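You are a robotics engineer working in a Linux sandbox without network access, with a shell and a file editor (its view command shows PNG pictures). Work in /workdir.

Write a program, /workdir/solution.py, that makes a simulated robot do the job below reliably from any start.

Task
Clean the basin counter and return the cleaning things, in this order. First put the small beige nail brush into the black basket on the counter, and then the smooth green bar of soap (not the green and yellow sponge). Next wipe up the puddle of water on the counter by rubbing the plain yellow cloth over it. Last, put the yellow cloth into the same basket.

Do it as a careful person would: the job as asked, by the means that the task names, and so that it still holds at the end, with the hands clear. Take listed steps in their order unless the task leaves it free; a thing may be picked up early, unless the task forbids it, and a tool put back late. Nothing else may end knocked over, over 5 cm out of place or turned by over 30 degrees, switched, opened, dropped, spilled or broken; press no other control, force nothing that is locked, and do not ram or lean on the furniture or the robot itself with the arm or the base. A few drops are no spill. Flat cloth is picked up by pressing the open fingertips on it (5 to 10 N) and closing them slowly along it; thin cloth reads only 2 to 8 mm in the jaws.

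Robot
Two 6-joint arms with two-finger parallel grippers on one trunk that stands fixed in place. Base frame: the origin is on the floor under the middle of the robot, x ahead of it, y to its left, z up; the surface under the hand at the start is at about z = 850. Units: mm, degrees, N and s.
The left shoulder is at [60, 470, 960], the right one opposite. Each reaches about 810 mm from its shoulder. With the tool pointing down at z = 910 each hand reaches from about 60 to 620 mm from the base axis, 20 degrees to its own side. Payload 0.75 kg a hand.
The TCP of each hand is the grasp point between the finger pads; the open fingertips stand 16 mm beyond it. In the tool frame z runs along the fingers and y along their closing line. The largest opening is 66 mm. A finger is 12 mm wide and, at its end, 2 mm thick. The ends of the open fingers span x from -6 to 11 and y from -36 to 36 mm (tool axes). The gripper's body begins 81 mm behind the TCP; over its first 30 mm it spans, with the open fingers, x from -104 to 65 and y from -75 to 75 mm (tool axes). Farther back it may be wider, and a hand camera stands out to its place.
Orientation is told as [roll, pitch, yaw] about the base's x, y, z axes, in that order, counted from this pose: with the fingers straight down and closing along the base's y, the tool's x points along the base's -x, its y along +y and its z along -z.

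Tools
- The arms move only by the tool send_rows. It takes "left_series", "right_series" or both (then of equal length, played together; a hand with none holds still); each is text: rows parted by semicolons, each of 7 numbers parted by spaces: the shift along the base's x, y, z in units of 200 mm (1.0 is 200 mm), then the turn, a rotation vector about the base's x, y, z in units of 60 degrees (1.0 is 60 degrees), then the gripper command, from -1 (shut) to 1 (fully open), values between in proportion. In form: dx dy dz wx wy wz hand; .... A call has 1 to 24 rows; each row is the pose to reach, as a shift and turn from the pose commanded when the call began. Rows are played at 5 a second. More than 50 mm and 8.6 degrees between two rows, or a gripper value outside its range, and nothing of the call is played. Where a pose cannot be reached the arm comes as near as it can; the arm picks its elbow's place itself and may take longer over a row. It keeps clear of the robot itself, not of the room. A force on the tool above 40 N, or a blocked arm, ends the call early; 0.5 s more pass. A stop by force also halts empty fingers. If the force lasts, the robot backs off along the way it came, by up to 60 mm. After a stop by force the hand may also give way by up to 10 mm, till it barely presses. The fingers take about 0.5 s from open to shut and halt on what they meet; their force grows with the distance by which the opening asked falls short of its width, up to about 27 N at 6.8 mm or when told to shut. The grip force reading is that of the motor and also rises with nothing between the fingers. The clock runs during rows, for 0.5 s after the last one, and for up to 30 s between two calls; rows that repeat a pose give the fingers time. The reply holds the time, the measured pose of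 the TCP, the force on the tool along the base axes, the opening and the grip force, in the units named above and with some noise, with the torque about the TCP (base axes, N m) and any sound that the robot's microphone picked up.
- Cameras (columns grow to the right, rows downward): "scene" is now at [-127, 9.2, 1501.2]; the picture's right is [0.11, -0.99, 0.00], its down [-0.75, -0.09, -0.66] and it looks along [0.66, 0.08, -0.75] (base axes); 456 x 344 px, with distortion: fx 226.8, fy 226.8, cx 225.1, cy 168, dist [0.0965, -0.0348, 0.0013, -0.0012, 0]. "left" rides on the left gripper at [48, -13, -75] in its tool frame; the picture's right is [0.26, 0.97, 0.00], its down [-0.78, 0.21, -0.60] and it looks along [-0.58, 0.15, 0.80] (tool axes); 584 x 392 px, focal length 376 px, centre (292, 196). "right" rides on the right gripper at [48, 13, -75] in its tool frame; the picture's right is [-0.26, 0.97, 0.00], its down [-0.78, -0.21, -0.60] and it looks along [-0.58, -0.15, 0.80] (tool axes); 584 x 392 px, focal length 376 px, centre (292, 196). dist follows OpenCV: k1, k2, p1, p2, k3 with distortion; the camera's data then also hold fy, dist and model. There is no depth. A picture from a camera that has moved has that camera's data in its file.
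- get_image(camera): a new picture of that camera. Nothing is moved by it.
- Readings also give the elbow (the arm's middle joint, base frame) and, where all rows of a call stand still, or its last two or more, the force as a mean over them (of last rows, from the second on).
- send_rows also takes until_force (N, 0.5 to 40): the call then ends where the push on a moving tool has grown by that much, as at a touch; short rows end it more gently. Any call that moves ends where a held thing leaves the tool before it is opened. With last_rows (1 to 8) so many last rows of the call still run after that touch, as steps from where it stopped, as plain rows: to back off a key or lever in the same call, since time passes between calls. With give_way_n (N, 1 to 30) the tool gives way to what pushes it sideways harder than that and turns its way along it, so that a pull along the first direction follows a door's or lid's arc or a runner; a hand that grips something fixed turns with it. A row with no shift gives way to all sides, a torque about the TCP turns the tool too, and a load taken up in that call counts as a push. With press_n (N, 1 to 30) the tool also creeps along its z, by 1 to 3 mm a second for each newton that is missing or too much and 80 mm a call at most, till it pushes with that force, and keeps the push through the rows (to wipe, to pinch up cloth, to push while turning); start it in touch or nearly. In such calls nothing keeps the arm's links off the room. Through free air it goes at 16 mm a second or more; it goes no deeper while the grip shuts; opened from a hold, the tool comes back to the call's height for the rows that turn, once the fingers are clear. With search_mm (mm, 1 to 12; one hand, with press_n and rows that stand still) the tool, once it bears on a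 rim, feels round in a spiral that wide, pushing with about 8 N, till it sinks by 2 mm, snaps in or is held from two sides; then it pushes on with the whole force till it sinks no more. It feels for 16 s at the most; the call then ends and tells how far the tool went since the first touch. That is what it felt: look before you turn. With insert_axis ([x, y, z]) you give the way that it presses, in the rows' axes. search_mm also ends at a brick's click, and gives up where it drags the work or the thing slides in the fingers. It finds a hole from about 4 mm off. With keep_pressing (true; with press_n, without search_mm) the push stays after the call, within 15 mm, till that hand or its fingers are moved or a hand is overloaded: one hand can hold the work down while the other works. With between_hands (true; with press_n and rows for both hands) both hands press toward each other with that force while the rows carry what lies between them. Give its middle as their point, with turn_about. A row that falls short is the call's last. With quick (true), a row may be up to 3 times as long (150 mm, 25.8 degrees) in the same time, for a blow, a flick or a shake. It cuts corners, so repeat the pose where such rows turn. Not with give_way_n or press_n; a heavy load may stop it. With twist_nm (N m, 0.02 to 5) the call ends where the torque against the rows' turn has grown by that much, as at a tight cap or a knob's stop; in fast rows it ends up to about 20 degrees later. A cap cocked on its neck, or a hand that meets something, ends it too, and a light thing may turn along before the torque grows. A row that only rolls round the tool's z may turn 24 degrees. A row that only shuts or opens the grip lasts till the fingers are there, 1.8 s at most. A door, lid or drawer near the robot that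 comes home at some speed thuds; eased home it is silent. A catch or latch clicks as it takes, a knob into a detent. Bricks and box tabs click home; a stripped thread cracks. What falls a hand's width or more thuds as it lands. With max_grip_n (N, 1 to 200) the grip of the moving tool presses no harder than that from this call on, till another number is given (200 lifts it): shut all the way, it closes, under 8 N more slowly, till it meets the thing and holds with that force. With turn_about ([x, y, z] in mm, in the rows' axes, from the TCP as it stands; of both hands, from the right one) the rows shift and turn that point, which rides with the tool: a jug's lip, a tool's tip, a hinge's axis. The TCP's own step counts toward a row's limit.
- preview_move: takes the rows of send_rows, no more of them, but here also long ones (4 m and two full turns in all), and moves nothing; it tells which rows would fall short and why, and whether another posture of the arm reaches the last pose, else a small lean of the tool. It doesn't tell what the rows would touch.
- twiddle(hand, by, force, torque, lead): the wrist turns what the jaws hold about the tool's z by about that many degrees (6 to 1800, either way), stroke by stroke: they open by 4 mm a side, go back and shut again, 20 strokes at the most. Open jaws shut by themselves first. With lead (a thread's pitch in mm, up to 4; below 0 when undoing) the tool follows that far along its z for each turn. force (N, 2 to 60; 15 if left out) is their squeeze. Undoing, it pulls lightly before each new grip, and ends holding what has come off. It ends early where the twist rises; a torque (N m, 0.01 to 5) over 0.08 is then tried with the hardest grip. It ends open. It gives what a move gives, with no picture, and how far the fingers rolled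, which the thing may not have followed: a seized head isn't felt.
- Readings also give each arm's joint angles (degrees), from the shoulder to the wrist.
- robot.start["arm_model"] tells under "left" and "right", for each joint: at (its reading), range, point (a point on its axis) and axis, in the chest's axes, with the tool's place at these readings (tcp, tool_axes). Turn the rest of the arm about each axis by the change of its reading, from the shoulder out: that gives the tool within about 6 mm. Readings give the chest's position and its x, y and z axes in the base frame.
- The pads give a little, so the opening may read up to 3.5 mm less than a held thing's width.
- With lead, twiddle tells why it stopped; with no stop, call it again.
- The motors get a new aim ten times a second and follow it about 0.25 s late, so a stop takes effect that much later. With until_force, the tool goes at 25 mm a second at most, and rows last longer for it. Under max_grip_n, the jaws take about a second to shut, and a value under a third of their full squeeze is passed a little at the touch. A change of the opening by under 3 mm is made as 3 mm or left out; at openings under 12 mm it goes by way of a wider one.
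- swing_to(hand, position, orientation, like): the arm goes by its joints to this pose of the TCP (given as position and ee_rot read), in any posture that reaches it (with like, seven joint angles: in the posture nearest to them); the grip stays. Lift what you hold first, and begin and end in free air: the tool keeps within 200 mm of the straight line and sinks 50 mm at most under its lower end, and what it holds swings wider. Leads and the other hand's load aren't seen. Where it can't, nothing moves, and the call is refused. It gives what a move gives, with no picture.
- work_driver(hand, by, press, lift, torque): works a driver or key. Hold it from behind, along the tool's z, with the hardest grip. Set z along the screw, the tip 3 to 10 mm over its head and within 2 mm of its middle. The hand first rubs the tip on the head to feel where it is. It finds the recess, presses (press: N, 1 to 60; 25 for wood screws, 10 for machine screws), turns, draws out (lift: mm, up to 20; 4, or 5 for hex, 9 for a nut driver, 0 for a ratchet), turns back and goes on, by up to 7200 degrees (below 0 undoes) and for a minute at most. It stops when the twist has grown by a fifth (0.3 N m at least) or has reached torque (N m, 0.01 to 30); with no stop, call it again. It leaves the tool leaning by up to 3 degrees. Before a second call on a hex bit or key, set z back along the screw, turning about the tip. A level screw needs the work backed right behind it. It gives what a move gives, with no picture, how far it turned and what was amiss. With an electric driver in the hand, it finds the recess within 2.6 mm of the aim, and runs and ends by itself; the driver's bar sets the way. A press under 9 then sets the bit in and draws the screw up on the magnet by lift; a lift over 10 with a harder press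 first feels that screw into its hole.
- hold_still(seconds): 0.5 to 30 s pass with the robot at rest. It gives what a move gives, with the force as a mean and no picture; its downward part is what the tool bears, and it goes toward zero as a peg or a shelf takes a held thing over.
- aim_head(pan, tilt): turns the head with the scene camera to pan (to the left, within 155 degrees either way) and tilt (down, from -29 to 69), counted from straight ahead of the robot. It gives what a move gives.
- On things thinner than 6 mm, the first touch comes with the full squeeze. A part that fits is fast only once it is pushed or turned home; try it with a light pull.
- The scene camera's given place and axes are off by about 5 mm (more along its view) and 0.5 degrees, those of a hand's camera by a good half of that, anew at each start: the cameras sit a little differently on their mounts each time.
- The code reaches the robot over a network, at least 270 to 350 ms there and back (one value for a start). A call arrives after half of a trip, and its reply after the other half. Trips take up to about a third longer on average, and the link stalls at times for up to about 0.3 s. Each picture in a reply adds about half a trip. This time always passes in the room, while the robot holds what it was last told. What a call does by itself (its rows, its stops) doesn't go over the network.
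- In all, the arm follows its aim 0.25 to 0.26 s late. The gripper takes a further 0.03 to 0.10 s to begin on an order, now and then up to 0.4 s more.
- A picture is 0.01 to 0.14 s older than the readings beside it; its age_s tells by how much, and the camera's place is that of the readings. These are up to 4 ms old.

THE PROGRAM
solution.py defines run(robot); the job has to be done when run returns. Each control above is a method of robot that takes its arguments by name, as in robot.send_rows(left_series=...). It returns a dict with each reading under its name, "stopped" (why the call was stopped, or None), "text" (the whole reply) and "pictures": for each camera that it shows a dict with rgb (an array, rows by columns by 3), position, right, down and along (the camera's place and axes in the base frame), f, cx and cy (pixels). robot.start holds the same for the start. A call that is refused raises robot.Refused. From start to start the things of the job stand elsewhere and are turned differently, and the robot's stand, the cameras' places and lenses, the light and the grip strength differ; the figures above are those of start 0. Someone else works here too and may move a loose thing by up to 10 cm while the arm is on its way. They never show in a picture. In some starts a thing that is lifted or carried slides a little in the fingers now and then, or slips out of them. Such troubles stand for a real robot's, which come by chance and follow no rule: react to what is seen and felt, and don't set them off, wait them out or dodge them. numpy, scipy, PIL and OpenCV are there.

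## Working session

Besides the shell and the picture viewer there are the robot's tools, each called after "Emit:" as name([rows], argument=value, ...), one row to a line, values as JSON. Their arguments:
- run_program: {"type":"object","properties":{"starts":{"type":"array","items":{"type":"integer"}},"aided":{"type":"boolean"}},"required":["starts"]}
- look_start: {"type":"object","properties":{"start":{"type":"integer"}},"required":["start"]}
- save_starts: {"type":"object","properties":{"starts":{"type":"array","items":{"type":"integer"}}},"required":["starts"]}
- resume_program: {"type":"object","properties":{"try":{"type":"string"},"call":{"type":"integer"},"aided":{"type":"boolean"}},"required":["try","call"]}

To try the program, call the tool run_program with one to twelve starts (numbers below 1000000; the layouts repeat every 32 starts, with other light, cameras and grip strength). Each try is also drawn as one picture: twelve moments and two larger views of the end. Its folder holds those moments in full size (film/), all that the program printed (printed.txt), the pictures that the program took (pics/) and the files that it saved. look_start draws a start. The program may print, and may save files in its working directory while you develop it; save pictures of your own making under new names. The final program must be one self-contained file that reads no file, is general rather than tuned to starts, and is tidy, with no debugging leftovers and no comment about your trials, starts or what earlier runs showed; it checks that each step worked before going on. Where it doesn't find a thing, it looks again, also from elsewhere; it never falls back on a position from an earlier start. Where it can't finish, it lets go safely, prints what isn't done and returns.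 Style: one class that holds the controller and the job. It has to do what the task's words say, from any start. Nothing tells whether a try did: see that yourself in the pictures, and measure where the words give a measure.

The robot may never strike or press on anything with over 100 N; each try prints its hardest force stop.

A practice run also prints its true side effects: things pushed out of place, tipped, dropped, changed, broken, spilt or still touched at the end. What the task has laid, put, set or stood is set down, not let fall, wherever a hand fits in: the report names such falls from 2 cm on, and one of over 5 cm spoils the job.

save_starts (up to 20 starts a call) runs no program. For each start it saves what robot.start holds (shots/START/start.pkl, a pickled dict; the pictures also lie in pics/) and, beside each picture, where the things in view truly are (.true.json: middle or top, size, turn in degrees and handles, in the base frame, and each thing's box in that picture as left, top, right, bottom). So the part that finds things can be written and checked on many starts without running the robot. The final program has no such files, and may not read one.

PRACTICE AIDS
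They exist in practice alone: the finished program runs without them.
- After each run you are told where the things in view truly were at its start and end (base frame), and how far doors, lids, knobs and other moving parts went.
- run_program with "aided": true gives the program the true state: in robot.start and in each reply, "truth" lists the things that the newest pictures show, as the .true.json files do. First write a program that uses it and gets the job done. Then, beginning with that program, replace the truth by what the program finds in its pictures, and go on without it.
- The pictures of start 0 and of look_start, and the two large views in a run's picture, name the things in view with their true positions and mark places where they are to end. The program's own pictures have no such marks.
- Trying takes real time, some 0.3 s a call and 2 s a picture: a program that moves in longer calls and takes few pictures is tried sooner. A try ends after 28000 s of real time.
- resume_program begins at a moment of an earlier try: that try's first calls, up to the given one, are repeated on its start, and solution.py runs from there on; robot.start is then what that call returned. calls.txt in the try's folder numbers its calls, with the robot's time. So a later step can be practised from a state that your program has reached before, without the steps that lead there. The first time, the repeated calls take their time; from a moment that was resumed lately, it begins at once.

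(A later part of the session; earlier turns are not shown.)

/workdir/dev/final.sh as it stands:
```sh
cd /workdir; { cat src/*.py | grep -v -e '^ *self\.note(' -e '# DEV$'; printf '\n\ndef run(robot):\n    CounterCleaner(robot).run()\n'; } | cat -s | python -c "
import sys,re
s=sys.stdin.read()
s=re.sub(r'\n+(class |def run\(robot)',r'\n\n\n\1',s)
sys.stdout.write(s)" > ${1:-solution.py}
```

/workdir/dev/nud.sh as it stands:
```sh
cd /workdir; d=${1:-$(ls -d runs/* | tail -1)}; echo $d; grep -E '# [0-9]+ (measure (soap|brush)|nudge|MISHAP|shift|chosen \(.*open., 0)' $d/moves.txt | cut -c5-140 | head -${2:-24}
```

Emit:
resume_program(try="037_start130", call=139)

```text
start 130: the program ran to its end; ended at 376 s after 33 calls; force stops 0; side effects: none; picture: runs/040_start130/film.png
truly, at the start (base frame, mm): nail brush middle [397.0, 395.0, 867.0], turned -96.0 degrees; cleaning basket top [396.0, 630.0, 854.0], turned -168.0 degrees; bar of soap middle [526.0, 235.0, 865.0], turned -90.0 degrees; yellow duster middle [367.0, 267.0, 865.0], its own corners [[311.0, 262.0, 851.0], [378.0, 271.0, 851.0], [495.0, 247.0, 852.0], [341.0, 362.0, 851.0]], 41% lying open; cleaning basket middle [396.0, 630.0, 923.0], turned -168.0 degrees; sponge middle [530.0, 370.0, 866.0]
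truly, at the end (base frame, mm): nail brush middle [339.0, 607.0, 872.0], turned 16.0 degrees; cleaning basket top [396.0, 634.0, 854.0], turned -167.0 degrees; bar of soap middle [467.0, 513.0, 865.0], turned 16.0 degrees; yellow duster middle [367.0, 267.0, 865.0], its own corners [[311.0, 261.0, 851.0], [378.0, 271.0, 851.0], [495.0, 247.0, 852.0], [342.0, 365.0, 851.0]], 41% lying open; cleaning basket middle [396.0, 634.0, 923.0], turned -167.0 degrees; sponge middle [530.0, 370.0, 866.0]; checked cloth middle [530.0, 649.0, 870.0], its own corners [[492.0, 547.0, 872.0], [451.0, 745.0, 855.0], [491.0, 734.0, 858.0], [507.0, 538.0, 902.0]], 44% lying open; red bath mug middle [814.0, 349.0, 908.0], turned 150.0 degrees; glass spray middle [820.0, 530.0, 985.0], turned -70.0 degrees; top left drawer middle [424.0, 553.0, 666.0], slid to 0.0 (shut 0.0, open 420.0)
truly, parts that move: top left drawer slides from 0 (shut) to 420 (open) mm: 0 at the start, 0 to 0 on the way, 0 at the end
Mishap: the hand cannot get at the soap.
Mishap: the hand cannot get at the soap.
False
```

```bash
sh /workdir/dev/nud.sh "" 26
```

```text
runs/040_start130
 7 measure soap ([407.5, 492.2, 850.0, 15.8], 0) 0.6 239 0
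 7 nudge way [0.96 0.27 0.  ] 1.21 0.69
 7 chosen ([345.9, 466.5, 871.0], [30.0, 20.0, -45.0], 'room', [8.0], 'open', 0, 'reach', 415, 'cost', 58)
 24 measure soap ([463.4, 514.0, 850.0, 16.1], 0) 0.59 246 0
 24 nudge way [0.96 0.28 0.  ] 1.21 0.64
 24 nudge way [-0.96 -0.28 -0.  ] 0.64 1.21
 24 MISHAP RuntimeError('the hand cannot get at the soap')
 31 measure soap ([463.7, 514.3, 850.0, 16.3], 0) 0.59 231 0
 31 nudge way [0.96 0.28 0.  ] 1.21 0.69
 31 nudge way [-0.96 -0.28 -0.  ] 0.69 1.21
 31 MISHAP RuntimeError('the hand cannot get at the soap')
```

```bash
cd /workdir && sh dev/final.sh && wc solution.py && awk 'length>120' solution.py | head && grep -n "note(\|DEV\|self.fits\|_room\|pickle\|open(" solution.py | head -20; python3 -m pyflakes solution.py 2>/dev/null | head
```

```text
 1291  8525 73242 solution.py
1026:    def fingertip_room(self, grasp, points):
1034:            return self.fingertip_room(grasp, cloth) < 1.5
1054:            elif self.nudges_left and self.fingertip_room(grasp, neighbours) < 3:
```

```bash
cd /workdir && sed -n 1,420p solution.py
```

```text
"""Clean the basin counter: brush and soap into the basket, wipe up the puddle, cloth into the basket.

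The left arm does the work. Its readings are some degrees off, so it first calibrates itself on the
grain of the counter. The head camera finds things roughly, the left hand's camera measures them from
close by, and the right hand's camera checks the wiping. Units: mm, degrees, N.
"""
from contextlib import suppress
from itertools import chain, combinations, product
from types import SimpleNamespace

import cv2
import numpy as np
from scipy.optimize import least_squares
from scipy.spatial import KDTree
from scipy.spatial.transform import Rotation


class CounterCleaner:
    """The controller of both arms, the vision and the job."""

    # The counter, and the part of it that is mapped from above at 1 mm a pixel: (x, y) of the map's
    # first pixel, and its (columns, rows). Rows run against x and columns against y.
    TOP = 850.0
    MAP_CORNER = (800.0, 650.0)
    MAP_SIZE = (800, 650)
    WORKSPACE = np.array([(150.0, -100.0), (770.0, 900.0)])

    # The things: their shapes as sections (half length, half width, corner radius, height), the rolls
    # about their length in which they may lie, how large they look in mm², and how wide they are in the jaws.
    SHAPES = {"brush": [(46.3, 17.1, 11.5, 34), (47.8, 18.6, 13, 31.7), (47.8, 18.6, 13, 17.8), (42, 14, 9, 0)],
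              "soap": [(36, 20, 14, 0), (42.3, 26.3, 20.6, 6), (43.6, 27.6, 22, 15), (42.3, 26.3, 20.6, 24),
                       (36, 20, 14, 30)],
              "basket": [(135, 101, 45, 0), (164, 127, 63, 133), (162, 125, 61, 141)]}
    ROLLS = {"brush": (0, 77, 90, 180, 270, 283), "soap": (0, 90)}
    AREAS = {"brush": 3300.0, "soap": 3600.0, "cloth": 15000.0}
    WIDTHS = {"brush": (10.0, 45.0), "soap": (22.0, 63.0), "cloth": (1.0, 22.0)}
    # How far the hand may be rolled (which lifts one fingertip), or be off their middle, and still hold them.
    MOST_ROLL = {"brush": 40, "soap": 16}
    MOST_SHIFT = {"brush": 28, "soap": 14}
    CLOTH_HANG = 110.0
    BASKET_FLOOR = 4.0
    BASKET_WALL = [(132 + 0.2 * z, 98.5 + 0.18 * z, 43 + 0.14 * z, z) for z in range(12, 121, 12)]
    BASKET_LIP = [(158, 123, 58, 141)]
    BASKET_RIM = [(151, 116, 52, 130), (165, 131, 64, 130), (151, 116, 52, 144), (165, 131, 64, 144)]

    # The arm and its hand.
    JOINTS = [0, 1, 3, 4, 5, 6]
    DOWN = np.diag([-1.0, 1.0, -1.0])
    WRIST_TO_TCP = 200.0
    WRIST_REACH = 597.0
    OPENING = 66.0
    # Boxes (low corner, high corner) in the tool frame: an open fingertip, both open fingers in
    # four steps, and the body (the rail, the camera, and the block across from it).
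    PAD = [((-7, 30, -10), (12, 38, 16))]
    FINGERS = [((-7, -38, 4), (12, 38, 16)), ((-10, -45, -12), (13, 45, 4)), ((-17, -57, -38), (19, 57, -12)),
               ((-25, -72, -66), (25, 72, -38))]
    BODY = [((-33, -76, -450), (33, 76, -66)), ((33, -28, -450), (68, 10, -64)), ((-106, -29, -450), (-33, 29, -81))]
    CAMERA_AT = {"left": np.array([48.0, -13.0, -75.0]), "right": np.array([48.0, 13.0, -75.0])}
    SIGHT = {"left": np.array([-0.48, 0.13, 0.87]), "right": np.array([-0.48, -0.13, 0.87])}
    # The open fingers in the left hand's picture, each outline beginning at the fingertip's corner,
    # and these two corners in the tool frame.
    FINGER_OUTLINES = (np.array([(170, 86), (168, 121), (22, 400), (-40, 440), (-40, 101)]),
                       np.array([(415, 146), (400, 176), (448, 400), (624, 440), (624, 254)]))
    FINGER_CORNERS = np.array([(7.5, -33.3, 16.0), (7.5, 33.3, 16.0)])

    # What is expected of the calibration's unknowns: six joint offsets, six joint sags (per N m),
    # the hand camera's shift and turn on its mount, and the height of the arm's base.
    DOUBT = np.array([1.0, 0.7, 0.7, 4, 3, 3] + [0.01, 0.1, 0.15, 0.2, 0.2, 0.01] + [0.7] * 3 + [0.3] * 3 + [1.5])

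    # The height of the TCP for moving about, and places from which the arm leaves the head camera a clear view.
    CARRY = 1050.0
    LOOKOUTS = [(300.0, 130.0, 1120.0), (330.0, 450.0, 1190.0), (300.0, 750.0, 1150.0)]
    # The survey's pictures: the point looked at, the distance, and the hand's heading, pitch and roll.
    SURVEY = [(440, 380, 400, 0, 0, 0), (430, 340, 350, 0, 0, 0), (420, 250, 340, -15, -8, 0),
              (400, 140, 340, -35, -8, 0), (400, 100, 330, -10, 0, -12), (480, 200, 330, -30, 10, 0),
              (600, 280, 340, -20, 8, 0), (580, 380, 340, 25, 0, -10), (400, 420, 340, 35, -12, 0),
              (340, 400, 350, -25, -12, 10)]
    SEARCH = [(400, 350), (580, 350), (560, 170), (380, 150), (400, 0), (300, 480), (450, 560), (400, 740)]
    WIPE_FORCE = 5.0
    TRIES = 7

    def __init__(self, robot):
        self.robot = robot
        self.state = robot.start
        self.jaws = {"left": 1.0, "right": 1.0}
        chest = np.array(robot.start["chest position"])
        self.arms = {}
        for hand, model in robot.start["arm_model"].items():
            axes = np.array(model["axis"])[self.JOINTS]
            self.arms[hand] = SimpleNamespace(
                zero=np.array(model["at"])[self.JOINTS], limits=np.array(model["range"])[self.JOINTS],
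                points=np.array(model["point"])[self.JOINTS] + chest,
                axes=axes / np.linalg.norm(axes, axis=1, keepdims=True), tcp=model["tcp"] + chest,
                tool=Rotation.from_matrix(np.transpose(model["tool_axes"])).as_matrix())
        self.shoulder = self.arms["left"].points[1]
        self.errors = np.zeros(len(self.DOUBT))
        self.finger_shifts = np.zeros((2, 2))
        self.counter_hue = {}
        self.basket = self.basket_picture = self.occupied = self.picked_at = None
        self.wet = self.watch = None
        self.blocked = []
        self.nudges_left = 7

    # ------------------------------------------------------------------ geometry and kinematics

    @staticmethod
    def turn(vector):
        """The matrix of a rotation vector."""
        return Rotation.from_rotvec(vector, degrees=True).as_matrix()

    @classmethod
    def attitude(cls, heading, pitch=0.0, roll=0.0):
        """Tool axes with the fingers down, facing `heading`, leaning forward by `pitch` and left by `roll`."""
        angles = np.stack(np.broadcast_arrays(roll, np.negative(pitch), heading), axis=-1)
        return Rotation.from_euler("xyz", angles, degrees=True).as_matrix() @ cls.DOWN

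    def bearing(self, point):
        """The direction from the left shoulder to a point."""
        return np.degrees(np.arctan2(point[1] - self.shoulder[1], point[0] - self.shoulder[0]))

    def forward(self, joints, hand="left"):
        """TCP, tool axes, joint points and joint axes, for one posture or an array of them."""
        arm = self.arms[hand]
        change = np.asarray(joints) - arm.zero
        axes, shift = np.eye(3), np.zeros(3)
        points, pivots = [], []
        for i, (point, axis) in enumerate(zip(arm.points, arm.axes)):
            step = self.turn(change[..., i, None] * axis)
            shift = shift + (axes @ (point - step @ point)[..., None])[..., 0]
            axes = axes @ step
            points.append(axes @ point + shift)
            pivots.append(axes @ axis)
        return axes @ arm.tcp + shift, axes @ arm.tool, np.stack(points, -2), np.stack(pivots, -2)

    def joint_errors(self, joints, errors):
        """How far the left arm's joints truly stand from their readings: an offset, and sag under its weight."""
        tcp, _, points, pivots = self.forward(joints)
        shoulder, elbow, wrist = (points[..., i, None, :] for i in (1, 2, 4))
        links = (((shoulder + elbow) / 2, 8.0, 1), ((elbow + wrist) / 2, 7.5, 2),
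                 (0.55 * wrist + 0.45 * tcp[..., None, :], 9.0, 4))
        torques = sum((np.cross(middle - points, [0, 0, -weight]) * pivots).sum(-1) * (np.arange(6) <= last)
                      for middle, weight, last in links) / 1000
        return errors[:6] + errors[6:12] * torques

    def correction(self, joints, errors):
        """The rigid motion (matrix, shift) that takes the left hand from where it is read to where it is."""
        read_tcp, read_axes = self.forward(joints)[:2]
        tcp, axes = self.forward(joints + self.joint_errors(joints, errors))[:2]
        matrix = axes @ np.swapaxes(read_axes, -1, -2)
        return matrix, tcp - (matrix @ read_tcp[..., None])[..., 0] + [0, 0, errors[18]]

    def joints(self, hand="left"):
        return np.array(self.state[hand + "_joint angles"])[self.JOINTS]

    def pose(self):
        """The left hand's true TCP and tool axes."""
        matrix, shift = self.correction(self.joints(), self.errors)
        axes = Rotation.from_euler("xyz", self.state["left_ee_rot"], degrees=True).as_matrix() @ self.DOWN
        return matrix @ self.state["left_position"] + shift, matrix @ axes

    def posture(self, tcp, axes, hand="left"):
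        """The joint readings at which the hand truly has this pose, or None where it is out of reach."""
        arm = self.arms[hand]
        joints = arm.zero.copy()
        joints[5] += np.degrees(np.arctan2(-axes[0, 1], axes[1, 1])) * (1 if hand == "left" else -1)
        aim = tcp - [0, 0, self.errors[18]] if hand == "left" else tcp
        for _ in range(40):
            at, frame, points, pivots = self.forward(joints, hand)
            miss = np.r_[aim - at, 200 * Rotation.from_matrix(axes @ frame.T).as_rotvec()]
            if np.linalg.norm(miss) < 0.05:
                break
            slopes = np.r_[np.cross(pivots, at - points).T, 200 * pivots.T]
            step = np.degrees(np.linalg.solve(slopes.T @ slopes + 25 * np.eye(6), slopes.T @ miss))
            joints += step * min(1, 20 / np.abs(step).max())
        else:
            return None
        if hand == "left":
            joints -= self.joint_errors(joints, self.errors)
        joints[5] = (joints[5] + 180) % 360 - 180
        inside = np.all((joints > arm.limits[:, 0] + 4) & (joints < arm.limits[:, 1] - 4))
        return joints if inside and joints[2] > 20 else None

    # ------------------------------------------------------------------ motion

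    def play(self, rows, hand="left", **options):
        """Send rows of (shift, turn[, jaws]) and tell why the call was stopped, or None."""
        text = ";".join(" ".join(f"{value:.5f}" for value in
                                 (*np.divide(row[:3], 200), *np.divide(row[3:6], 60), *(row[6:] or [self.jaws[hand]])))
                        for row in map(list, rows))
        self.state = self.robot.send_rows(**{hand + "_series": text}, **options)
        return self.state["stopped"]

    def move(self, tcp, axes, hand="left", step=35.0, within=None, **options):
        """Go straight to a true pose, at `step` mm a row, and tell why that was stopped, or None.

        The soft joints fall short of their aim; with `within`, the rest is made up till it is that small.
        """
        goal = self.posture(np.asarray(tcp, float), axes, hand)
        if goal is None:
            raise RuntimeError(f"the {hand} hand cannot reach {np.round(tcp)}")
        aim = self.forward(goal, hand)[0]
        for _ in range(1 if within is None else 4):
            joints, start = self.joints(hand), np.array(self.state[hand + "_position"])
            frames = self.forward(np.linspace(joints, goal, 9), hand)[1]
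            angle = 8 * np.degrees(Rotation.from_matrix(frames[1:] @ frames[:-1].transpose(0, 2, 1)).magnitude().max())
            count = int(max(np.linalg.norm(aim - start) / step, angle / 6)) + 1
            shares = np.r_[0, 0.3, np.arange(1, count), count - 0.3, count, count] / count
            places = start + shares[:, None] * (aim - start)
            frames = self.forward(joints + shares[:, None] * (goal - joints), hand)[1]
            for first in range(0, len(shares) - 1, 24):
                part = slice(first + 1, first + 25)
                turns = Rotation.from_matrix(frames[part] @ frames[first].T).as_rotvec(degrees=True)
                stopped = self.play(np.c_[places[part] - places[first], turns], hand, **options)
                if stopped:
                    return stopped
            if within is None or np.linalg.norm(aim - self.state[hand + "_position"]) < within:
                break
        return None

    def go(self, tcp, axes, **options):
        """Move through free air, where any stop is a mishap."""
        stopped = self.move(tcp, axes, **options)
        if stopped:
            raise RuntimeError(f"a move was stopped ({stopped})")

    def ease(self, tcp, axes):
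        """Go on along the fingers to a pose in short steps, or till a touch; tell how far short of it the hand stays.

        Each step also makes up the error sideways. Friction in the joints can make the hand lag or
        make it read a force; only both together are a touch.
        """
        left, lag = (tcp - self.pose()[0]) @ axes[:, 2], 0.0
        while left > 1.5 + lag / 3:
            step = left if left < 15 else 11.0
            self.go(tcp - (left - step) * axes[:, 2], axes, step=6)
            left, before = (tcp - self.pose()[0]) @ axes[:, 2], left
            lag = max(lag + step - (before - left), 0.0)
            push = -axes[:, 2] @ self.state["left_wrist_force"]
            if lag > 28 or lag > 6 and push > 13:
                break
        return left

    def come_in(self, tcp, axes, hover):
        """Cross over at the height `hover`, and go down to a pose along the fingers; tell how far short it stays."""
        self.go(*self.within_reach(self.backed_off(tcp, axes, hover), axes))
        self.go(*self.within_reach(tcp - 25 * axes[:, 2], axes), step=20)
        return self.ease(tcp, axes)

    def back_out(self, height):
        """Draw the hand back along its fingers to this height, or as near to it as the arm reaches."""
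        tcp, axes = self.pose()
        if tcp[2] < height - 25:
            self.go(*self.within_reach(self.backed_off(tcp, axes, height), axes), step=20, within=12.0)

    def rise(self, height):
        """Lift the hand straight up to this height, if it is well below."""
        tcp, axes = self.pose()
        if tcp[2] < height - 25:
            self.go(*self.within_reach(np.r_[tcp[:2], height], axes), step=25, within=12.0)

    def within_reach(self, tcp, axes):
        """This pose, leant outward and drawn toward the shoulder as far as the arm needs it."""
        outward = self.turn([0, 0, self.bearing(tcp)])[:, 0]
        for share in np.linspace(0, 1, 11):
            pose = tcp - 60 * share * outward, self.turn(np.cross(outward, [0, 0, 30 * share])) @ axes
            if self.posture(*pose) is not None:
                return pose
        raise RuntimeError(f"the left hand cannot reach {np.round(tcp)}")

    def set_jaws(self, opening, rows=3):
        """Bring the left hand's jaws to this opening; 0 shuts them with full force."""
        if abs(opening - self.width()) < 2 and opening > 0:
            return
        before = 2 * self.width() / self.OPENING - 1
        self.jaws["left"] = float(np.clip(2 * opening / self.OPENING - 1, -1, 1))
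        values = np.r_[np.linspace(before, self.jaws["left"], rows + 1)[1:], [self.jaws["left"]] * 2]
        self.play([[0] * 6 + [value] for value in np.clip(values, -1, 1)])

    def press_and_shut(self, force, rows):
        """Press the open fingertips on what lies under them, and shut the jaws within so many rows."""
        values = np.r_[np.full(6, self.jaws["left"]), np.linspace(self.jaws["left"], -1, rows), -np.ones(4)]
        self.jaws["left"] = -1.0
        self.play([[0] * 6 + [value] for value in values], press_n=force)

    def width(self):
        return self.state["left_gripper_width"]

    # ------------------------------------------------------------------ pictures

    def look(self, camera):
        """Take a picture, with its camera's true place and its colours relative to the counter's."""
        picture = self.robot.get_image(camera=camera)["pictures"][camera]
        rgb = picture["rgb"].astype(np.float32)
        lens = np.array([[picture["f"], 0, picture["cx"] - 0.5],
                         [0, picture.get("fy", picture["f"]), picture["cy"] - 0.5], [0, 0, 1]])
        if "dist" in picture:
            rgb = cv2.undistort(rgb, lens, np.asarray(picture["dist"], float))
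        axes = Rotation.from_matrix(np.c_[picture["right"], picture["down"], picture["along"]]).as_matrix()
        view = SimpleNamespace(camera=camera, rgb=rgb, lens=lens, joints=self.joints(),
                               origin=np.array(picture["position"], float), axes=axes)
        view.as_read = view.origin, view.axes
        if camera == "left":
            view.origin, view.axes = self.camera_pose(view.joints, *view.as_read, self.errors)
        view.free = self.unhidden(view)
        logs = np.log(cv2.GaussianBlur(rgb, (0, 0), 0.5 if camera == "scene" else 0.9) + 3)
        hue = logs[..., [0, 2]] - logs[..., [1]]
        if camera not in self.counter_hue:
            mapped = self.from_above(view, np.dstack([hue, logs[..., 1] * view.free]))
            self.counter_hue[camera] = self.commonest(mapped[mapped[..., 2] > 3.8][:, :2])
        view.red, view.blue = np.moveaxis(hue - self.counter_hue[camera], -1, 0)
        grey = view.free & (np.abs(view.red) < 0.06) & (np.abs(view.blue - 0.02) < 0.12) & (logs[..., 1] > 3.8)
        view.light = logs[..., 1] - (np.median(logs[..., 1][grey]) if grey.mean() > 0.02 else 4.7)
        view.counter = grey & (view.light > -0.6) & (view.light < 0.5)
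        return view

    @staticmethod
    def commonest(samples):
        """The middle of the densest cluster of colour samples."""
        middle = np.median(samples, axis=0)
        for radius in (0.2, 0.1, 0.05):
            middle = np.median(samples[np.linalg.norm(samples - middle, axis=1) < radius], axis=0)
        return middle

    def camera_pose(self, joints, origin, axes, errors):
        """The left camera's true place and axes, from those that came with a picture (or several)."""
        matrix, shift = self.correction(joints, errors)
        origin = origin + self.forward(joints)[1] @ errors[12:15]
        return (matrix @ origin[..., None])[..., 0] + shift, matrix @ axes @ self.turn(errors[15:18])

    def unhidden(self, view):
        """The pixels in which the robot does not see itself."""
        if view.camera == "scene":
            free = cv2.morphologyEx((view.rgb.sum(axis=2) > 0).astype(np.uint8), cv2.MORPH_CLOSE, np.ones((5, 5)))
            tcp, axes, points, _ = self.forward(view.joints)
            shoulder, elbow, wrist = points[[1, 2, 4]]
            parts = [(shoulder - [0, 0, 70], shoulder, 70), (shoulder, elbow, 32), (elbow, wrist, 42),
                     (wrist, tcp - 70 * axes[:, 2], 48), (tcp - 70 * axes[:, 2], tcp, 45),
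                     (tcp + axes @ [0, -65, -95], tcp + axes @ [0, 65, -95], 36),
                     (tcp + axes @ [-85, 0, -115], tcp + axes @ [55, 0, -85], 36)]
            for start, end, radius in parts:
                for point in np.linspace(start, end, 12):
                    depth = (point - view.origin) @ view.axes[:, 2]
                    if depth > 200:
                        centre = tuple(self.pixels(view, point).round().astype(int).tolist())
                        cv2.circle(free, centre, int(radius * view.lens[0, 0] / depth) + 1, 0, -1)
        else:
            free = np.ones(view.rgb.shape[:2], np.uint8)
            for outline, shift in zip(self.FINGER_OUTLINES, self.finger_shifts):
                if view.camera == "left":
                    corners = outline + shift * np.array([[1], [1], [2], [2], [1.5]])
                else:
                    corners = outline * [-1, 1] + [free.shape[1], 0]
                corners = corners.round().astype(np.int32)
                cv2.fillPoly(free, [corners], 0)
                located = view.camera == "left" and self.finger_shifts.any()
                cv2.polylines(free, [corners], True, 0, 12 if located else 60)
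        return free > 0

    @staticmethod
    def pixels(view, points):
        """Where points show in a picture."""
        seen = (points - view.origin) @ view.axes @ view.lens.T
        return seen[..., :2] / np.maximum(seen[..., 2:], 1.0)

    @staticmethod
    def sample(mask, pixels):
        """Whether pixels lie in a mask; those outside the picture do not."""
        columns, rows = np.clip(np.round(pixels) + 1, 0, np.add(mask.shape[::-1], 1)).astype(int).T
        return np.pad(mask, 1)[rows, columns]

    @staticmethod
    def on_plane(view, pixels, height):
        """The points at this height that pixels show."""
        pixels = np.asarray(pixels, float)
        flat = np.concatenate([(pixels - view.lens[:2, 2]) / np.diag(view.lens)[:2], np.ones_like(pixels[..., :1])], -1)
        rays = (view.axes @ flat[..., None])[..., 0]
        return view.origin + rays * (height - view.origin[..., 2:]) / np.minimum(rays[..., 2:], -0.01)

    def map_points(self, cells):
        """The points of the counter for (column, row) cells of its map."""
        cells = np.asarray(cells, float)
        return np.concatenate([self.MAP_CORNER - cells[..., ::-1], np.full_like(cells[..., :1], self.TOP)], -1)

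    def from_above(self, view, image):
        """An image of this view laid on the map of the counter; 0 where the view shows nothing."""
        to_base = np.array([[0, -1, self.MAP_CORNER[0]], [-1, 0, self.MAP_CORNER[1]], [0, 0, self.TOP]])
        to_picture = view.lens @ view.axes.T @ (to_base - np.outer(view.origin, [0, 0, 1]))
        return cv2.warpPerspective(image.astype(np.float32), to_picture, self.MAP_SIZE,
                                   flags=cv2.INTER_LINEAR | cv2.WARP_INVERSE_MAP)

    @staticmethod
    def smooth(image, mask, sigma):
        """A blur that takes in only the masked pixels."""
        mask = mask.astype(np.float32)
        return cv2.GaussianBlur(image * mask, (0, 0), sigma) / (cv2.GaussianBlur(mask, (0, 0), sigma) + 1e-6)

    # ------------------------------------------------------------------ self-calibration

    def locate_fingers(self, views):
        """Find the fingertips in the left hand's pictures, and from them how its camera sits on the mount."""
        brightest = np.max([view.light for view in views], axis=0)
        dark = np.clip((0.85 - np.exp(brightest)) / 0.4, 0, 1).astype(np.float32)
        for i, outline in enumerate(self.FINGER_OUTLINES):
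            column, row = outline[0]
            template = cv2.fillPoly(np.zeros((81, 81), np.uint8), [(outline - outline[0] + 40).astype(np.int32)], 1)
            window = dark[row - 80:row + 81, column - 80:column + 81]
            scores = cv2.matchTemplate(window, template.astype(np.float32), cv2.TM_CCOEFF_NORMED)
            self.finger_shifts[i] = np.subtract(cv2.minMaxLoc(scores)[3], 40)
        found = np.array([outline[0] for outline in self.FINGER_OUTLINES]) + self.finger_shifts
        axes = self.forward(views[0].joints)[1].T @ views[0].as_read[1]

        def misfit(shift):
            camera = SimpleNamespace(origin=self.CAMERA_AT["left"] + shift, axes=axes, lens=views[0].lens)
            return np.r_[(self.pixels(camera, self.FINGER_CORNERS) - found).ravel(), shift / 3]
        return least_squares(misfit, np.zeros(3)).x

    def grain(self, view):
        """The counter's fine pattern on the map, and where the view shows it."""
        mask = self.from_above(view, cv2.erode(view.counter.astype(np.uint8), np.ones((7, 7)))) > 0.99
        image = self.from_above(view, np.log(view.rgb.sum(axis=2) + 20))
```

```bash
cd /workdir && sed -n 420,860p solution.py
```

```text
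        image = self.from_above(view, np.log(view.rgb.sum(axis=2) + 20))
        return np.clip(self.smooth(image, mask, 1.4) - self.smooth(image, mask, 6), -0.03, 0.03) * mask, mask

    def match_grain(self, views, search):
        """Spots of the counter that two views both show, as rows of (view, view, pixel, pixel)."""
        half = 20
        maps = [self.grain(view) for view in views]
        cover = [cv2.blur(mask.astype(np.float32), (2 * half + 1,) * 2) for _, mask in maps]
        rim = half + search
        cells = np.array(list(product(range(rim, self.MAP_SIZE[0] - rim, 28), range(rim, self.MAP_SIZE[1] - rim, 28))))
        ties = []
        for a, b in combinations(range(len(views)), 2):
            shared = (cover[a][cells[:, 1], cells[:, 0]] > 0.97) & (cover[b][cells[:, 1], cells[:, 0]] > 0.9)
            found = []
            for u, v in cells[shared]:
                template = maps[a][0][v - half:v + half + 1, u - half:u + half + 1]
                window = maps[b][0][v - rim:v + rim + 1, u - rim:u + rim + 1]
                scores = cv2.matchTemplate(window, template, cv2.TM_CCOEFF_NORMED)
                _, best, _, (du, dv) = cv2.minMaxLoc(scores)
                if best > 0.48 and 0 < min(du, dv) and max(du, dv) < 2 * search:
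                    before, after = scores[[dv, dv - 1], [du - 1, du]], scores[[dv, dv + 1], [du + 1, du]]
                    peak = (du, dv) + 0.5 * (after - before) / (2 * best - before - after + 1e-6) - search
                    found.append(np.r_[a, b, self.pixels(views[a], self.map_points((u, v))),
                                       self.pixels(views[b], self.map_points((u, v) + peak))])
            if len(found) >= 3:
                ties += found
        return np.reshape(ties, (-1, 6))

    def calibrate(self, views):
        """Fit the arm's errors so that its pictures agree on the counter's grain; tell whether they now do."""
        expected = np.zeros(len(self.DOUBT))
        expected[12:15] = self.locate_fingers(views)
        joints = np.array([view.joints for view in views])
        origins, frames = (np.array(part) for part in zip(*(view.as_read for view in views)))
        for search in (30, 16, 8):
            ties = self.match_grain(views, search)
            if len(ties) < 15:
                return False
            a, b = ties[:, :2].astype(int).T

            def gaps(errors):
                origin, axes = self.camera_pose(joints, origins, frames, errors)
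                first, second = (self.on_plane(SimpleNamespace(origin=origin[i], axes=axes[i], lens=views[0].lens),
                                               pixels, self.TOP) for i, pixels in ((a, ties[:, 2:4]), (b, ties[:, 4:])))
                return (first - second)[:, :2].ravel()

            def misfit(errors):
                gap = gaps(errors) / 0.4
                gap = np.sign(gap) * np.sqrt(np.log1p(gap ** 2)) if search < 30 else gap / (1 + gap ** 2) ** 0.25
                return np.r_[gap * min(1, np.sqrt(150 / len(ties))), (errors - expected) / self.DOUBT]
            self.errors = least_squares(misfit, self.errors, x_scale=self.DOUBT, max_nfev=30).x
            for view in views:
                view.origin, view.axes = self.camera_pose(view.joints, *view.as_read, self.errors)
        return len(ties) > 80 and np.median(np.abs(gaps(self.errors))) < 0.7

    # ------------------------------------------------------------------ things in pictures

    @staticmethod
    def rings(sections, count=48):
        """Points round a body that is given by rounded rectangles: (half length, half width, radius, height)."""
        angles = np.linspace(0, 2 * np.pi, count, endpoint=False)
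        points = []
        for length, width, radius, height in sections:
            around = 1.45 * np.c_[length * np.cos(angles), width * np.sin(angles)]
            core = np.clip(around, (radius - length, radius - width), (length - radius, width - radius))
            outward = (around - core) / np.linalg.norm(around - core, axis=1, keepdims=True)
            points.append(np.c_[core + radius * outward, np.full(count, height)])
        return np.concatenate(points)

    def placed(self, points, place):
        """The points of a body that stands at `place`: x, y and z of its foot, and its yaw."""
        return points @ self.turn([0, 0, place[3]]).T + place[:3]

    def rolled(self, kind, roll):
        """The points of the brush or the soap at rest in this roll: all, and those of its colour (no bristles)."""
        upright = self.rings(self.SHAPES[kind], 32)
        body = upright @ self.turn([roll, 0, 0]).T
        body -= [0, (body[:, 1].min() + body[:, 1].max()) / 2, body[:, 2].min()]
        return body, body[upright[:, 2] > 0] if kind == "brush" else body

    def in_basket(self, points, margin=0.0):
        """Whether points lie, seen from above, inside the basket's rim by this margin."""
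        if self.basket is None:
            return False
        inside = (np.asarray(points)[..., :3] - self.basket[:3]) @ self.turn([0, 0, self.basket[3]])
        return np.all(np.abs(inside[..., :2]) < np.array(self.SHAPES["basket"][-1][:2]) - margin, axis=-1)

    @staticmethod
    def morph(mask, operation, size):
        disc = cv2.getStructuringElement(cv2.MORPH_ELLIPSE, (size, size))
        return cv2.morphologyEx(mask.astype(np.uint8), operation, disc) > 0

    def coloured(self, view, kind):
        """The pixels that have the colour of this kind of thing."""
        red, blue, light = view.red, view.blue, view.light
        far = view.camera == "scene"
        if kind == "basket":
            mask = self.morph(view.free & (light < -0.95), cv2.MORPH_CLOSE, 3 if far else 9)
            return self.morph(mask, cv2.MORPH_OPEN, 3 if far else 21)
        if kind == "brush":
            mask = (red > 0.14) & (red < 0.45) & (blue < -0.45 * red) & (blue > -1.3 * red) & (light > -0.9)
            if not far:
                # Against the black basket its wood burns out, and upturned bristles hide parts of it.
                mask |= (view.rgb[..., 0] > 246) & (red > 0) & (blue < -0.03) & (blue > -0.3)
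                mask = self.morph(self.morph(mask, cv2.MORPH_OPEN, 5), cv2.MORPH_CLOSE, 11)
        elif kind == "cloth":
            mask = (red > 0.06) & (red < 0.4) & (blue < -0.25) & (blue < -1.45 * red) & (light > -0.9)
        else:
            mask = (red < -0.1) & (blue < 0.05) & (light > -1.6)
        return self.morph(mask & view.free, cv2.MORPH_OPEN, 3 if far else 5)

    def patches(self, view, kind):
        """The patches of a thing's colour that are about its size, as (middle, mask, share of that size)."""
        def parts(mask):
            count, labels, boxes, middles = cv2.connectedComponentsWithStats(mask.astype(np.uint8))
            for label in range(1, count):
                middle = self.on_plane(view, middles[label], self.TOP + 22)
                ray = middle - view.origin
                size = boxes[label, 4] * (ray @ view.axes[:, 2]) ** 3 / np.linalg.norm(ray) / view.lens[0, 0] ** 2
                if size > 0.2 * self.AREAS[kind]:
                    yield middle, labels == label, size / self.AREAS[kind]
        far = view.camera == "scene"
        for middle, mask, share in parts(self.coloured(view, kind)):
            if kind != "cloth" and not far and self.in_basket(middle, -50) and not self.in_basket(middle, 38):
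                # The basket's wall mirrors what lies beside it, more darkly.
                bright = self.morph(mask & (view.light > np.percentile(view.light[mask], 90) - 0.7), cv2.MORPH_OPEN, 5)
                yield from parts(self.morph(bright, cv2.MORPH_CLOSE, 11))
                continue
            if kind == "soap" and share > 1.4:
                # The soap may touch the sponge, whose green is bluer.
                tint = self.smooth(view.blue - view.red, mask, 1.0 if far else 4.0)
                warm, cool = (self.morph(mask & side, cv2.MORPH_OPEN, 3 if far else 15)
                              for side in (tint < tint[mask].mean(), tint >= tint[mask].mean()))
                if warm.any() and cool.any() and np.median(tint[cool]) - np.median(tint[warm]) > 0.055:
                    yield from parts(self.morph(mask & ~self.morph(cool, cv2.MORPH_DILATE, 1 if far else 5),
                                                cv2.MORPH_OPEN, 3 if far else 15))
                    continue
            yield middle, mask, share

    def sightings(self, view, kind):
        """The patches on the counter or in the basket that may be this thing, as (middle, mask), likeliest first."""
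        far = view.camera == "scene"
        found = []
        for middle, mask, share in self.patches(view, kind):
            if share > 2.2 or not np.all((middle[:2] > self.WORKSPACE[0]) & (middle[:2] < self.WORKSPACE[1])):
                continue
            around = self.morph(mask, cv2.MORPH_DILATE, 11 if far else 51) & ~mask & view.free & (view.light > -0.95)
            ground = view.counter | self.coloured(view, "cloth") | self.coloured(view, "soap")
            supported = ground[around].sum() > 0.3 * around.sum() or self.in_basket(middle)
            light = np.percentile(view.light[mask], 90)
            sponge = kind == "soap" and np.median((view.blue - view.red)[mask]) > (0.085 if far else 0.105)
            if supported and light > -0.45 and not sponge:
                found.append((abs(np.log(share)) - light, middle, mask))
        return [sighting[1:] for sighting in sorted(found, key=lambda sighting: sighting[0])]

    def outline(self, view, region):
        """The pixels on a region's edge, save where it meets the picture's border or the robot."""
        contours = cv2.findContours(region.astype(np.uint8), cv2.RETR_EXTERNAL, cv2.CHAIN_APPROX_NONE)[0]
        edge = np.concatenate([np.zeros((0, 1, 2), int), *contours])[:, 0]
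        unclear = cv2.dilate((~view.free).astype(np.uint8), np.ones((9, 9)),
                             borderType=cv2.BORDER_CONSTANT, borderValue=1)
        return edge[unclear[edge[:, 1], edge[:, 0]] == 0].astype(float)

    @staticmethod
    def same_place(first, second, tolerance):
        """Whether two places of a thing agree within so many mm, and as many degrees."""
        return (second is not None and np.linalg.norm(first[:2] - second[:2]) < tolerance
                and abs((first[3] - second[3] + 90) % 180 - 90) < tolerance)

    def silhouette(self, view, body, place):
        """The corners of a convex body's picture."""
        corners = self.pixels(view, self.placed(body, place))
        return corners[cv2.convexHull(corners.astype(np.float32), returnPoints=False)[:, 0]]

    def covered(self, view, body, place):
        """The pixels of a convex body's picture."""
        hull = self.silhouette(view, body, place).round().astype(np.int32)
        return cv2.fillConvexPoly(np.zeros(view.free.shape, np.uint8), hull, 1).view(bool)

    def edge_gaps(self, view, edge, body, place):
        """How far each edge pixel lies outside a convex body's picture, in mm at the body."""
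        hull = self.silhouette(view, body, place)
        sides = np.roll(hull, -1, axis=0) - hull
        normals = sides[:, ::-1] * [1, -1] / (np.linalg.norm(sides, axis=1, keepdims=True) + 1e-9)
        gaps = (edge @ normals.T - (hull * normals).sum(axis=1)).max(axis=1) + 0.5
        return gaps * ((place[:3] - view.origin) @ view.axes[:, 2]) / view.lens[0, 0]

    def fit_outlines(self, outlines, body, start, tolerance, raised=False):
        """The place near `start` where a body best explains (view, edge) outlines, and the share that it explains.

        Unless the body may be `raised`, its foot stays at the height given.
        """
        free = np.eye(4)[[0, 1, 2, 3] if raised else [0, 1, 3]]

        def gaps(step):
            return np.concatenate([self.edge_gaps(view, edge[::len(edge) // 150 + 1], body, start + step @ free)
                                   for view, edge in outlines])
        change = np.zeros(len(free))
        for scale in (4 * tolerance, tolerance):
            change = least_squares(gaps, change, loss="cauchy", f_scale=scale, max_nfev=25).x
        return start + change @ free, np.mean(np.abs(gaps(change)) < 2 * tolerance)

    def outlines(self, view, kind):
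        """The middles and the edges of the patches that may be the brush or the soap, likeliest first."""
        found = [(middle, self.outline(view, self.morph(mask, cv2.MORPH_CLOSE, 35)))
                 for middle, mask in self.sightings(view, kind)]
        return [(middle, edge) for middle, edge in found if len(edge) > 80]

    def missing_bristles(self, view, thing):
        """The share of a thing's picture in which bristles should stand out, but nothing of their pattern is seen."""
        whole, solid = (self.covered(view, body, thing.place) for body in self.rolled(thing.kind, thing.roll))
        bright = np.exp(view.light)
        plain = cv2.blur(bright ** 2, (7, 7)) - cv2.blur(bright, (7, 7)) ** 2 < 0.05 ** 2
        return (plain & view.free & whole & ~solid).sum() / (whole.sum() + 1)

    def measure(self, kind, view, *further_views):
        """The place and the roll of the brush or the soap in pictures of the left hand, or None."""
        further = [(other, edge) for other in further_views for _, edge in self.outlines(other, kind)[:1]]
        for middle, edge in self.outlines(view, kind):
            foot = self.TOP + self.BASKET_FLOOR * self.in_basket(middle)
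            best, merit = None, 0.25
            for raised, roll, yaw in product((False, True), self.ROLLS[kind], (0, 45, 90, 135)):
                place, explained = self.fit_outlines([(view, edge), *further], self.rolled(kind, roll)[1],
                                                     np.r_[middle[:2], foot, yaw], 1.0, raised)
                if np.linalg.norm(place[:2] - middle[:2]) < 45 and -2 < place[2] - foot < 45:
                    thing = SimpleNamespace(kind=kind, place=place, roll=roll)
                    likely = explained - 0.15 * raised - 0.08 * (roll != 0) - 1.5 * self.missing_bristles(view, thing)
                    if likely > merit:
                        best, merit = thing, likely
                if merit > 0.9:
                    break
            if best:
                return best
        return None

    def measure_again(self, thing, view, share):
        """Where a thing measured before explains this share of its outline in a new picture, or None."""
        solid = self.rolled(thing.kind, thing.roll)[1]
        for _, edge in self.outlines(view, thing.kind):
            place, explained = self.fit_outlines([(view, edge)], solid, thing.place, 1.0)
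            if explained > share:
                return place
        return None

    def guess_basket(self, view):
        """For each of four yaws, the place where the basket's shape covers the most black of a view; the best first."""
        votes = (2.0 * self.coloured(view, "basket") - 1) * view.free
        body = self.rings(self.SHAPES["basket"], 24)

        def blackness(place):
            return votes[self.covered(view, body, place)].sum()
        (near, right), (far, left) = self.WORKSPACE
        spots = list(product(np.arange(near + 80, far - 80, 25), np.arange(right + 80, left - 40, 25)))
        guesses = [max((np.array([x, y, self.TOP, yaw]) for x, y in spots), key=blackness) for yaw in (0, 45, 90, 135)]
        return sorted(guesses, key=blackness, reverse=True)

    def measure_basket(self, view):
        """The place where the basket best fits the black outline in a picture and has a black rim, or None.

        The last fits may shift it a little in height, since the camera's own height is some mm in doubt.
        """
        body, black = self.rings(self.SHAPES["basket"]), self.coloured(view, "basket")
        edge, guesses = self.outline(view, black), self.guess_basket(view)
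        # Only the outer edge has black on its inner side; the edges round what lies in the basket have not.
        inward = self.pixels(view, guesses[0][:3] + [0, 0, 100]) - edge
        edge = edge[self.sample(black, edge + 8 * inward / np.linalg.norm(inward, axis=1, keepdims=True))]
        fits = [(0.0, None)]
        for place in guesses:
            for shift, reaches in ((0, (60, 35, 20)), (-18, (12, 8)), (18, (12, 8))):
                trial = place + shift * np.r_[self.turn([0, 0, place[3]])[:, 0], 0]
                for reach, raised in [*product(reaches, [False]), (12, True), (8, True)]:
                    near = edge[np.abs(self.edge_gaps(view, edge, body, trial)) < reach]
                    if len(near) > 150:
                        trial = self.fit_outlines([(view, near)], body, trial, max(reach / 8, 1.5), raised)[0]
                    place = place if shift or raised else trial
                    fits.append((self.basket_merit(view, edge, trial), np.r_[trial[:2], self.TOP, trial[3]]))
        merit, place = max(fits, key=lambda fit: fit[0])
        return place if merit > 200 else None

    def basket_merit(self, view, edge, place):
        """The number of edge pixels that a basket at this place explains; less if its rim is pale or its foot off."""
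        explained = np.abs(self.edge_gaps(view, edge, self.rings(self.SHAPES["basket"]), place)) < 4
        rim = self.pixels(view, self.placed(self.rings(self.BASKET_LIP, 120), place))
        dark = self.sample(view.free & (view.light < -0.8), rim).sum() / (self.sample(view.free, rim).sum() + 1)
        return explained.sum() * dark ** 3 * (1 - ((place[2] - self.TOP) / 25) ** 2)

    def water(self, view):
        """The map's cells that a view shows wet (bluer and darker than around), and those that it shows at all."""
        far = view.camera == "scene"
        shown = self.from_above(view, self.morph(view.counter, cv2.MORPH_ERODE, 3 if far else 7)) > 0.99
        tint = self.from_above(view, view.blue - view.red - 0.18 * view.light)
        tint = self.smooth(tint, shown, 4.0 if far else 2.0)
        wet = np.zeros_like(shown)
        for level in (0.015, 0.025, 0.035):
            wet = shown & (tint - self.smooth(tint, shown & ~wet, 45) > level)
        return self.morph(wet, cv2.MORPH_OPEN, 5), shown

    def puddle(self, view):
        """The counter's points under the largest puddle in a view, or None."""
        wet, shown = self.water(view)
        count, labels = cv2.connectedComponents(self.morph(wet, cv2.MORPH_CLOSE, 9).astype(np.uint8))
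        for label in np.argsort(-np.bincount(labels.ravel(), minlength=count)[1:]) + 1:
            patch = labels == label
            around = self.morph(patch, cv2.MORPH_DILATE, 31) & ~patch
            if patch.sum() > 1500 and shown[around].mean() > 0.55:
                return self.map_points(np.argwhere(patch)[:, ::-1])
        return None

    # ------------------------------------------------------------------ planning

    def basket_points(self):
        """Points all over the basket's wall, rim and handles."""
        handles = [(side * x, y, 142) for side in (-1, 1) for x in (178, 192) for y in range(-60, 61, 10)]
        return self.placed(np.r_[self.rings(self.BASKET_WALL + self.BASKET_RIM, 96), handles], self.basket)

    def gaps(self, tcps, frames, points, boxes, openings=None):
        """For each pose of the hand, how near any of the points comes to boxes that ride with the tool.

        With `openings`, the boxes ride with the fingers, and are drawn in as far as the jaws are shut.
        """
        nearest = np.full(len(tcps), 200.0)
        if len(points):
            seen = np.moveaxis((points - tcps[:, None]) @ frames, -1, 0).astype(np.float32, order="C")
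            if openings is not None:
                seen[1] = np.abs(seen[1]) + (self.OPENING - openings[:, None]) / 2
            for low, high in np.float32(boxes)[..., None, None]:
                outside = seen - np.clip(seen, low, high)
                nearest = np.minimum(nearest, np.sqrt((outside ** 2).sum(axis=0).min(axis=1)))
        return nearest

    @staticmethod
    def fingertip_height(frames, openings):
        """How high above the TCP the lower of the two fingertips ends."""
        x, y, z = frames[:, 2].T
        return np.minimum(-6 * x, 11 * x) - (openings / 2 + 3) * np.abs(y) + 16 * z

    @staticmethod
    def backed_off(tcp, axes, height):
        """The point at this height from which the hand comes in along its fingers."""
        return tcp + axes[..., 2] * (height - tcp[..., 2:]) / axes[..., 2, 2:]

    def choose(self, tcps, frames, openings, costs, hover, clutter=np.zeros((0, 3)), wall=None):
        """The index of the best pose that clears basket and counter and is reached from the height `hover`, or None.

        Besides its own cost, a pose is disliked for a stretched arm, for being like one that was
        blocked before, for little room at the basket, and for coming down on other things. The points
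        of `wall`, if given, have to be cleared in the basket's stead.
        """
        openings = np.broadcast_to(openings, len(tcps))
        starts = self.backed_off(tcps, frames, hover)
        wrists = np.array([starts, tcps]) - self.WRIST_TO_TCP * frames[:, :, 2]
        reach = np.linalg.norm(wrists - self.shoulder, axis=2).max(axis=0)
        costs = costs + 0.02 * np.maximum(reach - self.WRIST_REACH + 25, 0) ** 2
        for tcp, axes in self.blocked:
            costs += 25 * ((np.linalg.norm(tcps - tcp, axis=1) < 40) & ((frames * axes).sum(axis=(1, 2)) > 2.85))
        order = np.argsort(costs)
        corners = np.array([corner for box in self.BODY for corner in product(*np.transpose(box))])
        lowest = tcps[:, 2] + (frames[:, 2] @ corners.T).min(axis=1)
        order = order[(reach[order] < self.WRIST_REACH) & (lowest[order] > self.TOP + 12)]
        wall = self.basket_points() if wall is None else wall
        clutter = clutter[np.linalg.norm(clutter - tcps.mean(axis=0), axis=1) < 150]
        best, least = None, 1e6
        for first in range(0, len(order), 200):
            batch = order[first:first + 200]
            if costs[batch[0]] >= least:
                break
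            poses = tcps[batch], frames[batch]
            room = np.minimum(self.gaps(*poses, wall, self.FINGERS, openings[batch]),
                              self.gaps(*poses, wall, self.BODY))
            totals = (costs[batch] + np.where(room > 7, 0.15 * np.maximum(22 - room, 0) ** 2, np.inf)
                      + 3 * np.maximum(6 - self.gaps(*poses, clutter, self.PAD, openings[batch]), 0)
                      + 5 * np.maximum(8 - self.gaps(*poses, clutter[::3] + [0, 0, 18], self.BODY), 0))
            for total, i in sorted(zip(totals, batch))[:15]:
                if total < least and all(self.posture(tcp, frames[i]) is not None for tcp in (tcps[i], starts[i])):
                    best, least = i, total
        return best

    def straight_from(self, place):
        """The height from which the hand has to come down straight: near the basket, from above its rim."""
        return self.CARRY if self.in_basket(place, -90) else place[2] + 85

    def twist_cost(self, headings, point):
        """A mild dislike of headings that wind the wrist far round."""
        return 8 * (np.abs((headings - self.bearing(point) + 180) % 360 - 180) / 100) ** 4

    def plan_grasp(self, thing, clutter):
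        """A grasp across the brush or the soap, as upright and central as room and reach allow, or None."""
        place, (body, solid) = thing.place, self.rolled(thing.kind, thing.roll)
        body = body - [0, 0, solid[:, 2].mean()]
        most_roll, most_shift = self.MOST_ROLL[thing.kind], self.MOST_SHIFT[thing.kind]
        half_turn, skew, pitch, roll, shift = np.transpose(list(product(
            (0, 180), range(-14, 15, 7), range(-40, 41, 5), range(-most_roll, most_roll + 1, 4),
            range(-most_shift, most_shift + 1, 7))))
        closing = self.attitude(half_turn + skew, pitch, roll)[:, :, 1]
        across = closing[:, 1:] @ body[:, 1:].T
        openings = np.minimum(np.ptp(across, axis=1) + 18 * np.abs(closing[:, 0]) + 16, self.OPENING)
        middles = np.outer(shift, [1, 0, 0]) + closing * (across.min(axis=1) + across.max(axis=1))[:, None] / 2
        middles = self.placed(middles + [0, 0, solid[:, 2].mean()], place)
        headings = place[3] + half_turn + skew
        frames = self.attitude(headings, pitch, roll)
        depth = np.minimum((middles[:, 2] + self.fingertip_height(frames, openings) - place[2]) / -frames[:, 2, 2], 5.0)
        tcps = middles + depth[:, None] * frames[:, :, 2]
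        costs = (1.8 / most_roll * roll ** 2 + 0.01 * pitch ** 2 + 0.07 * skew ** 2 + 0.03 * shift ** 2
                 + self.twist_cost(headings, place))
        i = self.choose(tcps, frames, openings, costs, self.straight_from(place), clutter)
        if i is None:
            return None
        held = (body - [shift[i], 0, 0]) @ self.attitude(half_turn[i], pitch[i]) - [0, 0, depth[i]]
        return SimpleNamespace(tcp=tcps[i], axes=frames[i], opening=openings[i], pitch=pitch[i], held=held,
                               on_ground=depth[i] < 5)

    def plan_nudge(self, view, thing, obstacle, distance):
        """A pose of the shut fingertips behind a thing and a push that takes it along an obstacle, or None.

        Of the two ways along the thing, the one with more bare counter ahead is tried first.
        """
        place, length = thing.place, self.rolled(thing.kind, thing.roll)[0][:, 0].max()
        along, across = self.turn([0, 0, place[3]]).T[:2]
        nearest = obstacle[np.linalg.norm(obstacle - place[:3], axis=1).argmin()]
        across = across * np.sign(across @ (nearest - place[:3]))
        headings, pitch, roll, aside = np.transpose(list(product(
            range(-180, 180, 15), range(-40, 41, 5), range(-40, 41, 5), (0, 6, 12))))
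        frames = self.attitude(headings, pitch, roll)
        clutter = self.clutter(view, thing.kind)
        solid = np.r_[self.basket_points(), self.clutter(view, thing.kind, "cloth") + [0, 0, 14]]

        def openness(way):
            ahead = place[:3] - 15 * across + np.outer(length + np.linspace(15, distance + 15, 20), way)
            return self.sample(view.counter, self.pixels(view, ahead)).mean() + 0.25 * way @ [1, -0.4, 0]
        for forward in sorted((along, -along), key=openness, reverse=True):
            tcps = place[:3] - (length + 18) * forward + np.outer(aside, across) + [0, 0, 8] - 16 * frames[:, :, 2]
            costs = (0.01 * (pitch ** 2 + roll ** 2) - 3 * aside + self.twist_cost(headings, place)
                     + 400 * np.maximum(-frames[:, :, 2] @ forward, 0))
            push = distance * forward
            i = self.choose(tcps, frames, 0.0, costs, self.CARRY, clutter, np.r_[solid, solid - push / 2, solid - push])
            if i is not None and self.posture(tcps[i] + push, frames[i]) is not None:
                return tcps[i], frames[i], push
        return None

    def plan_pinch(self, view):
        """A pose of the open fingertips on the cloth, near its middle."""
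```

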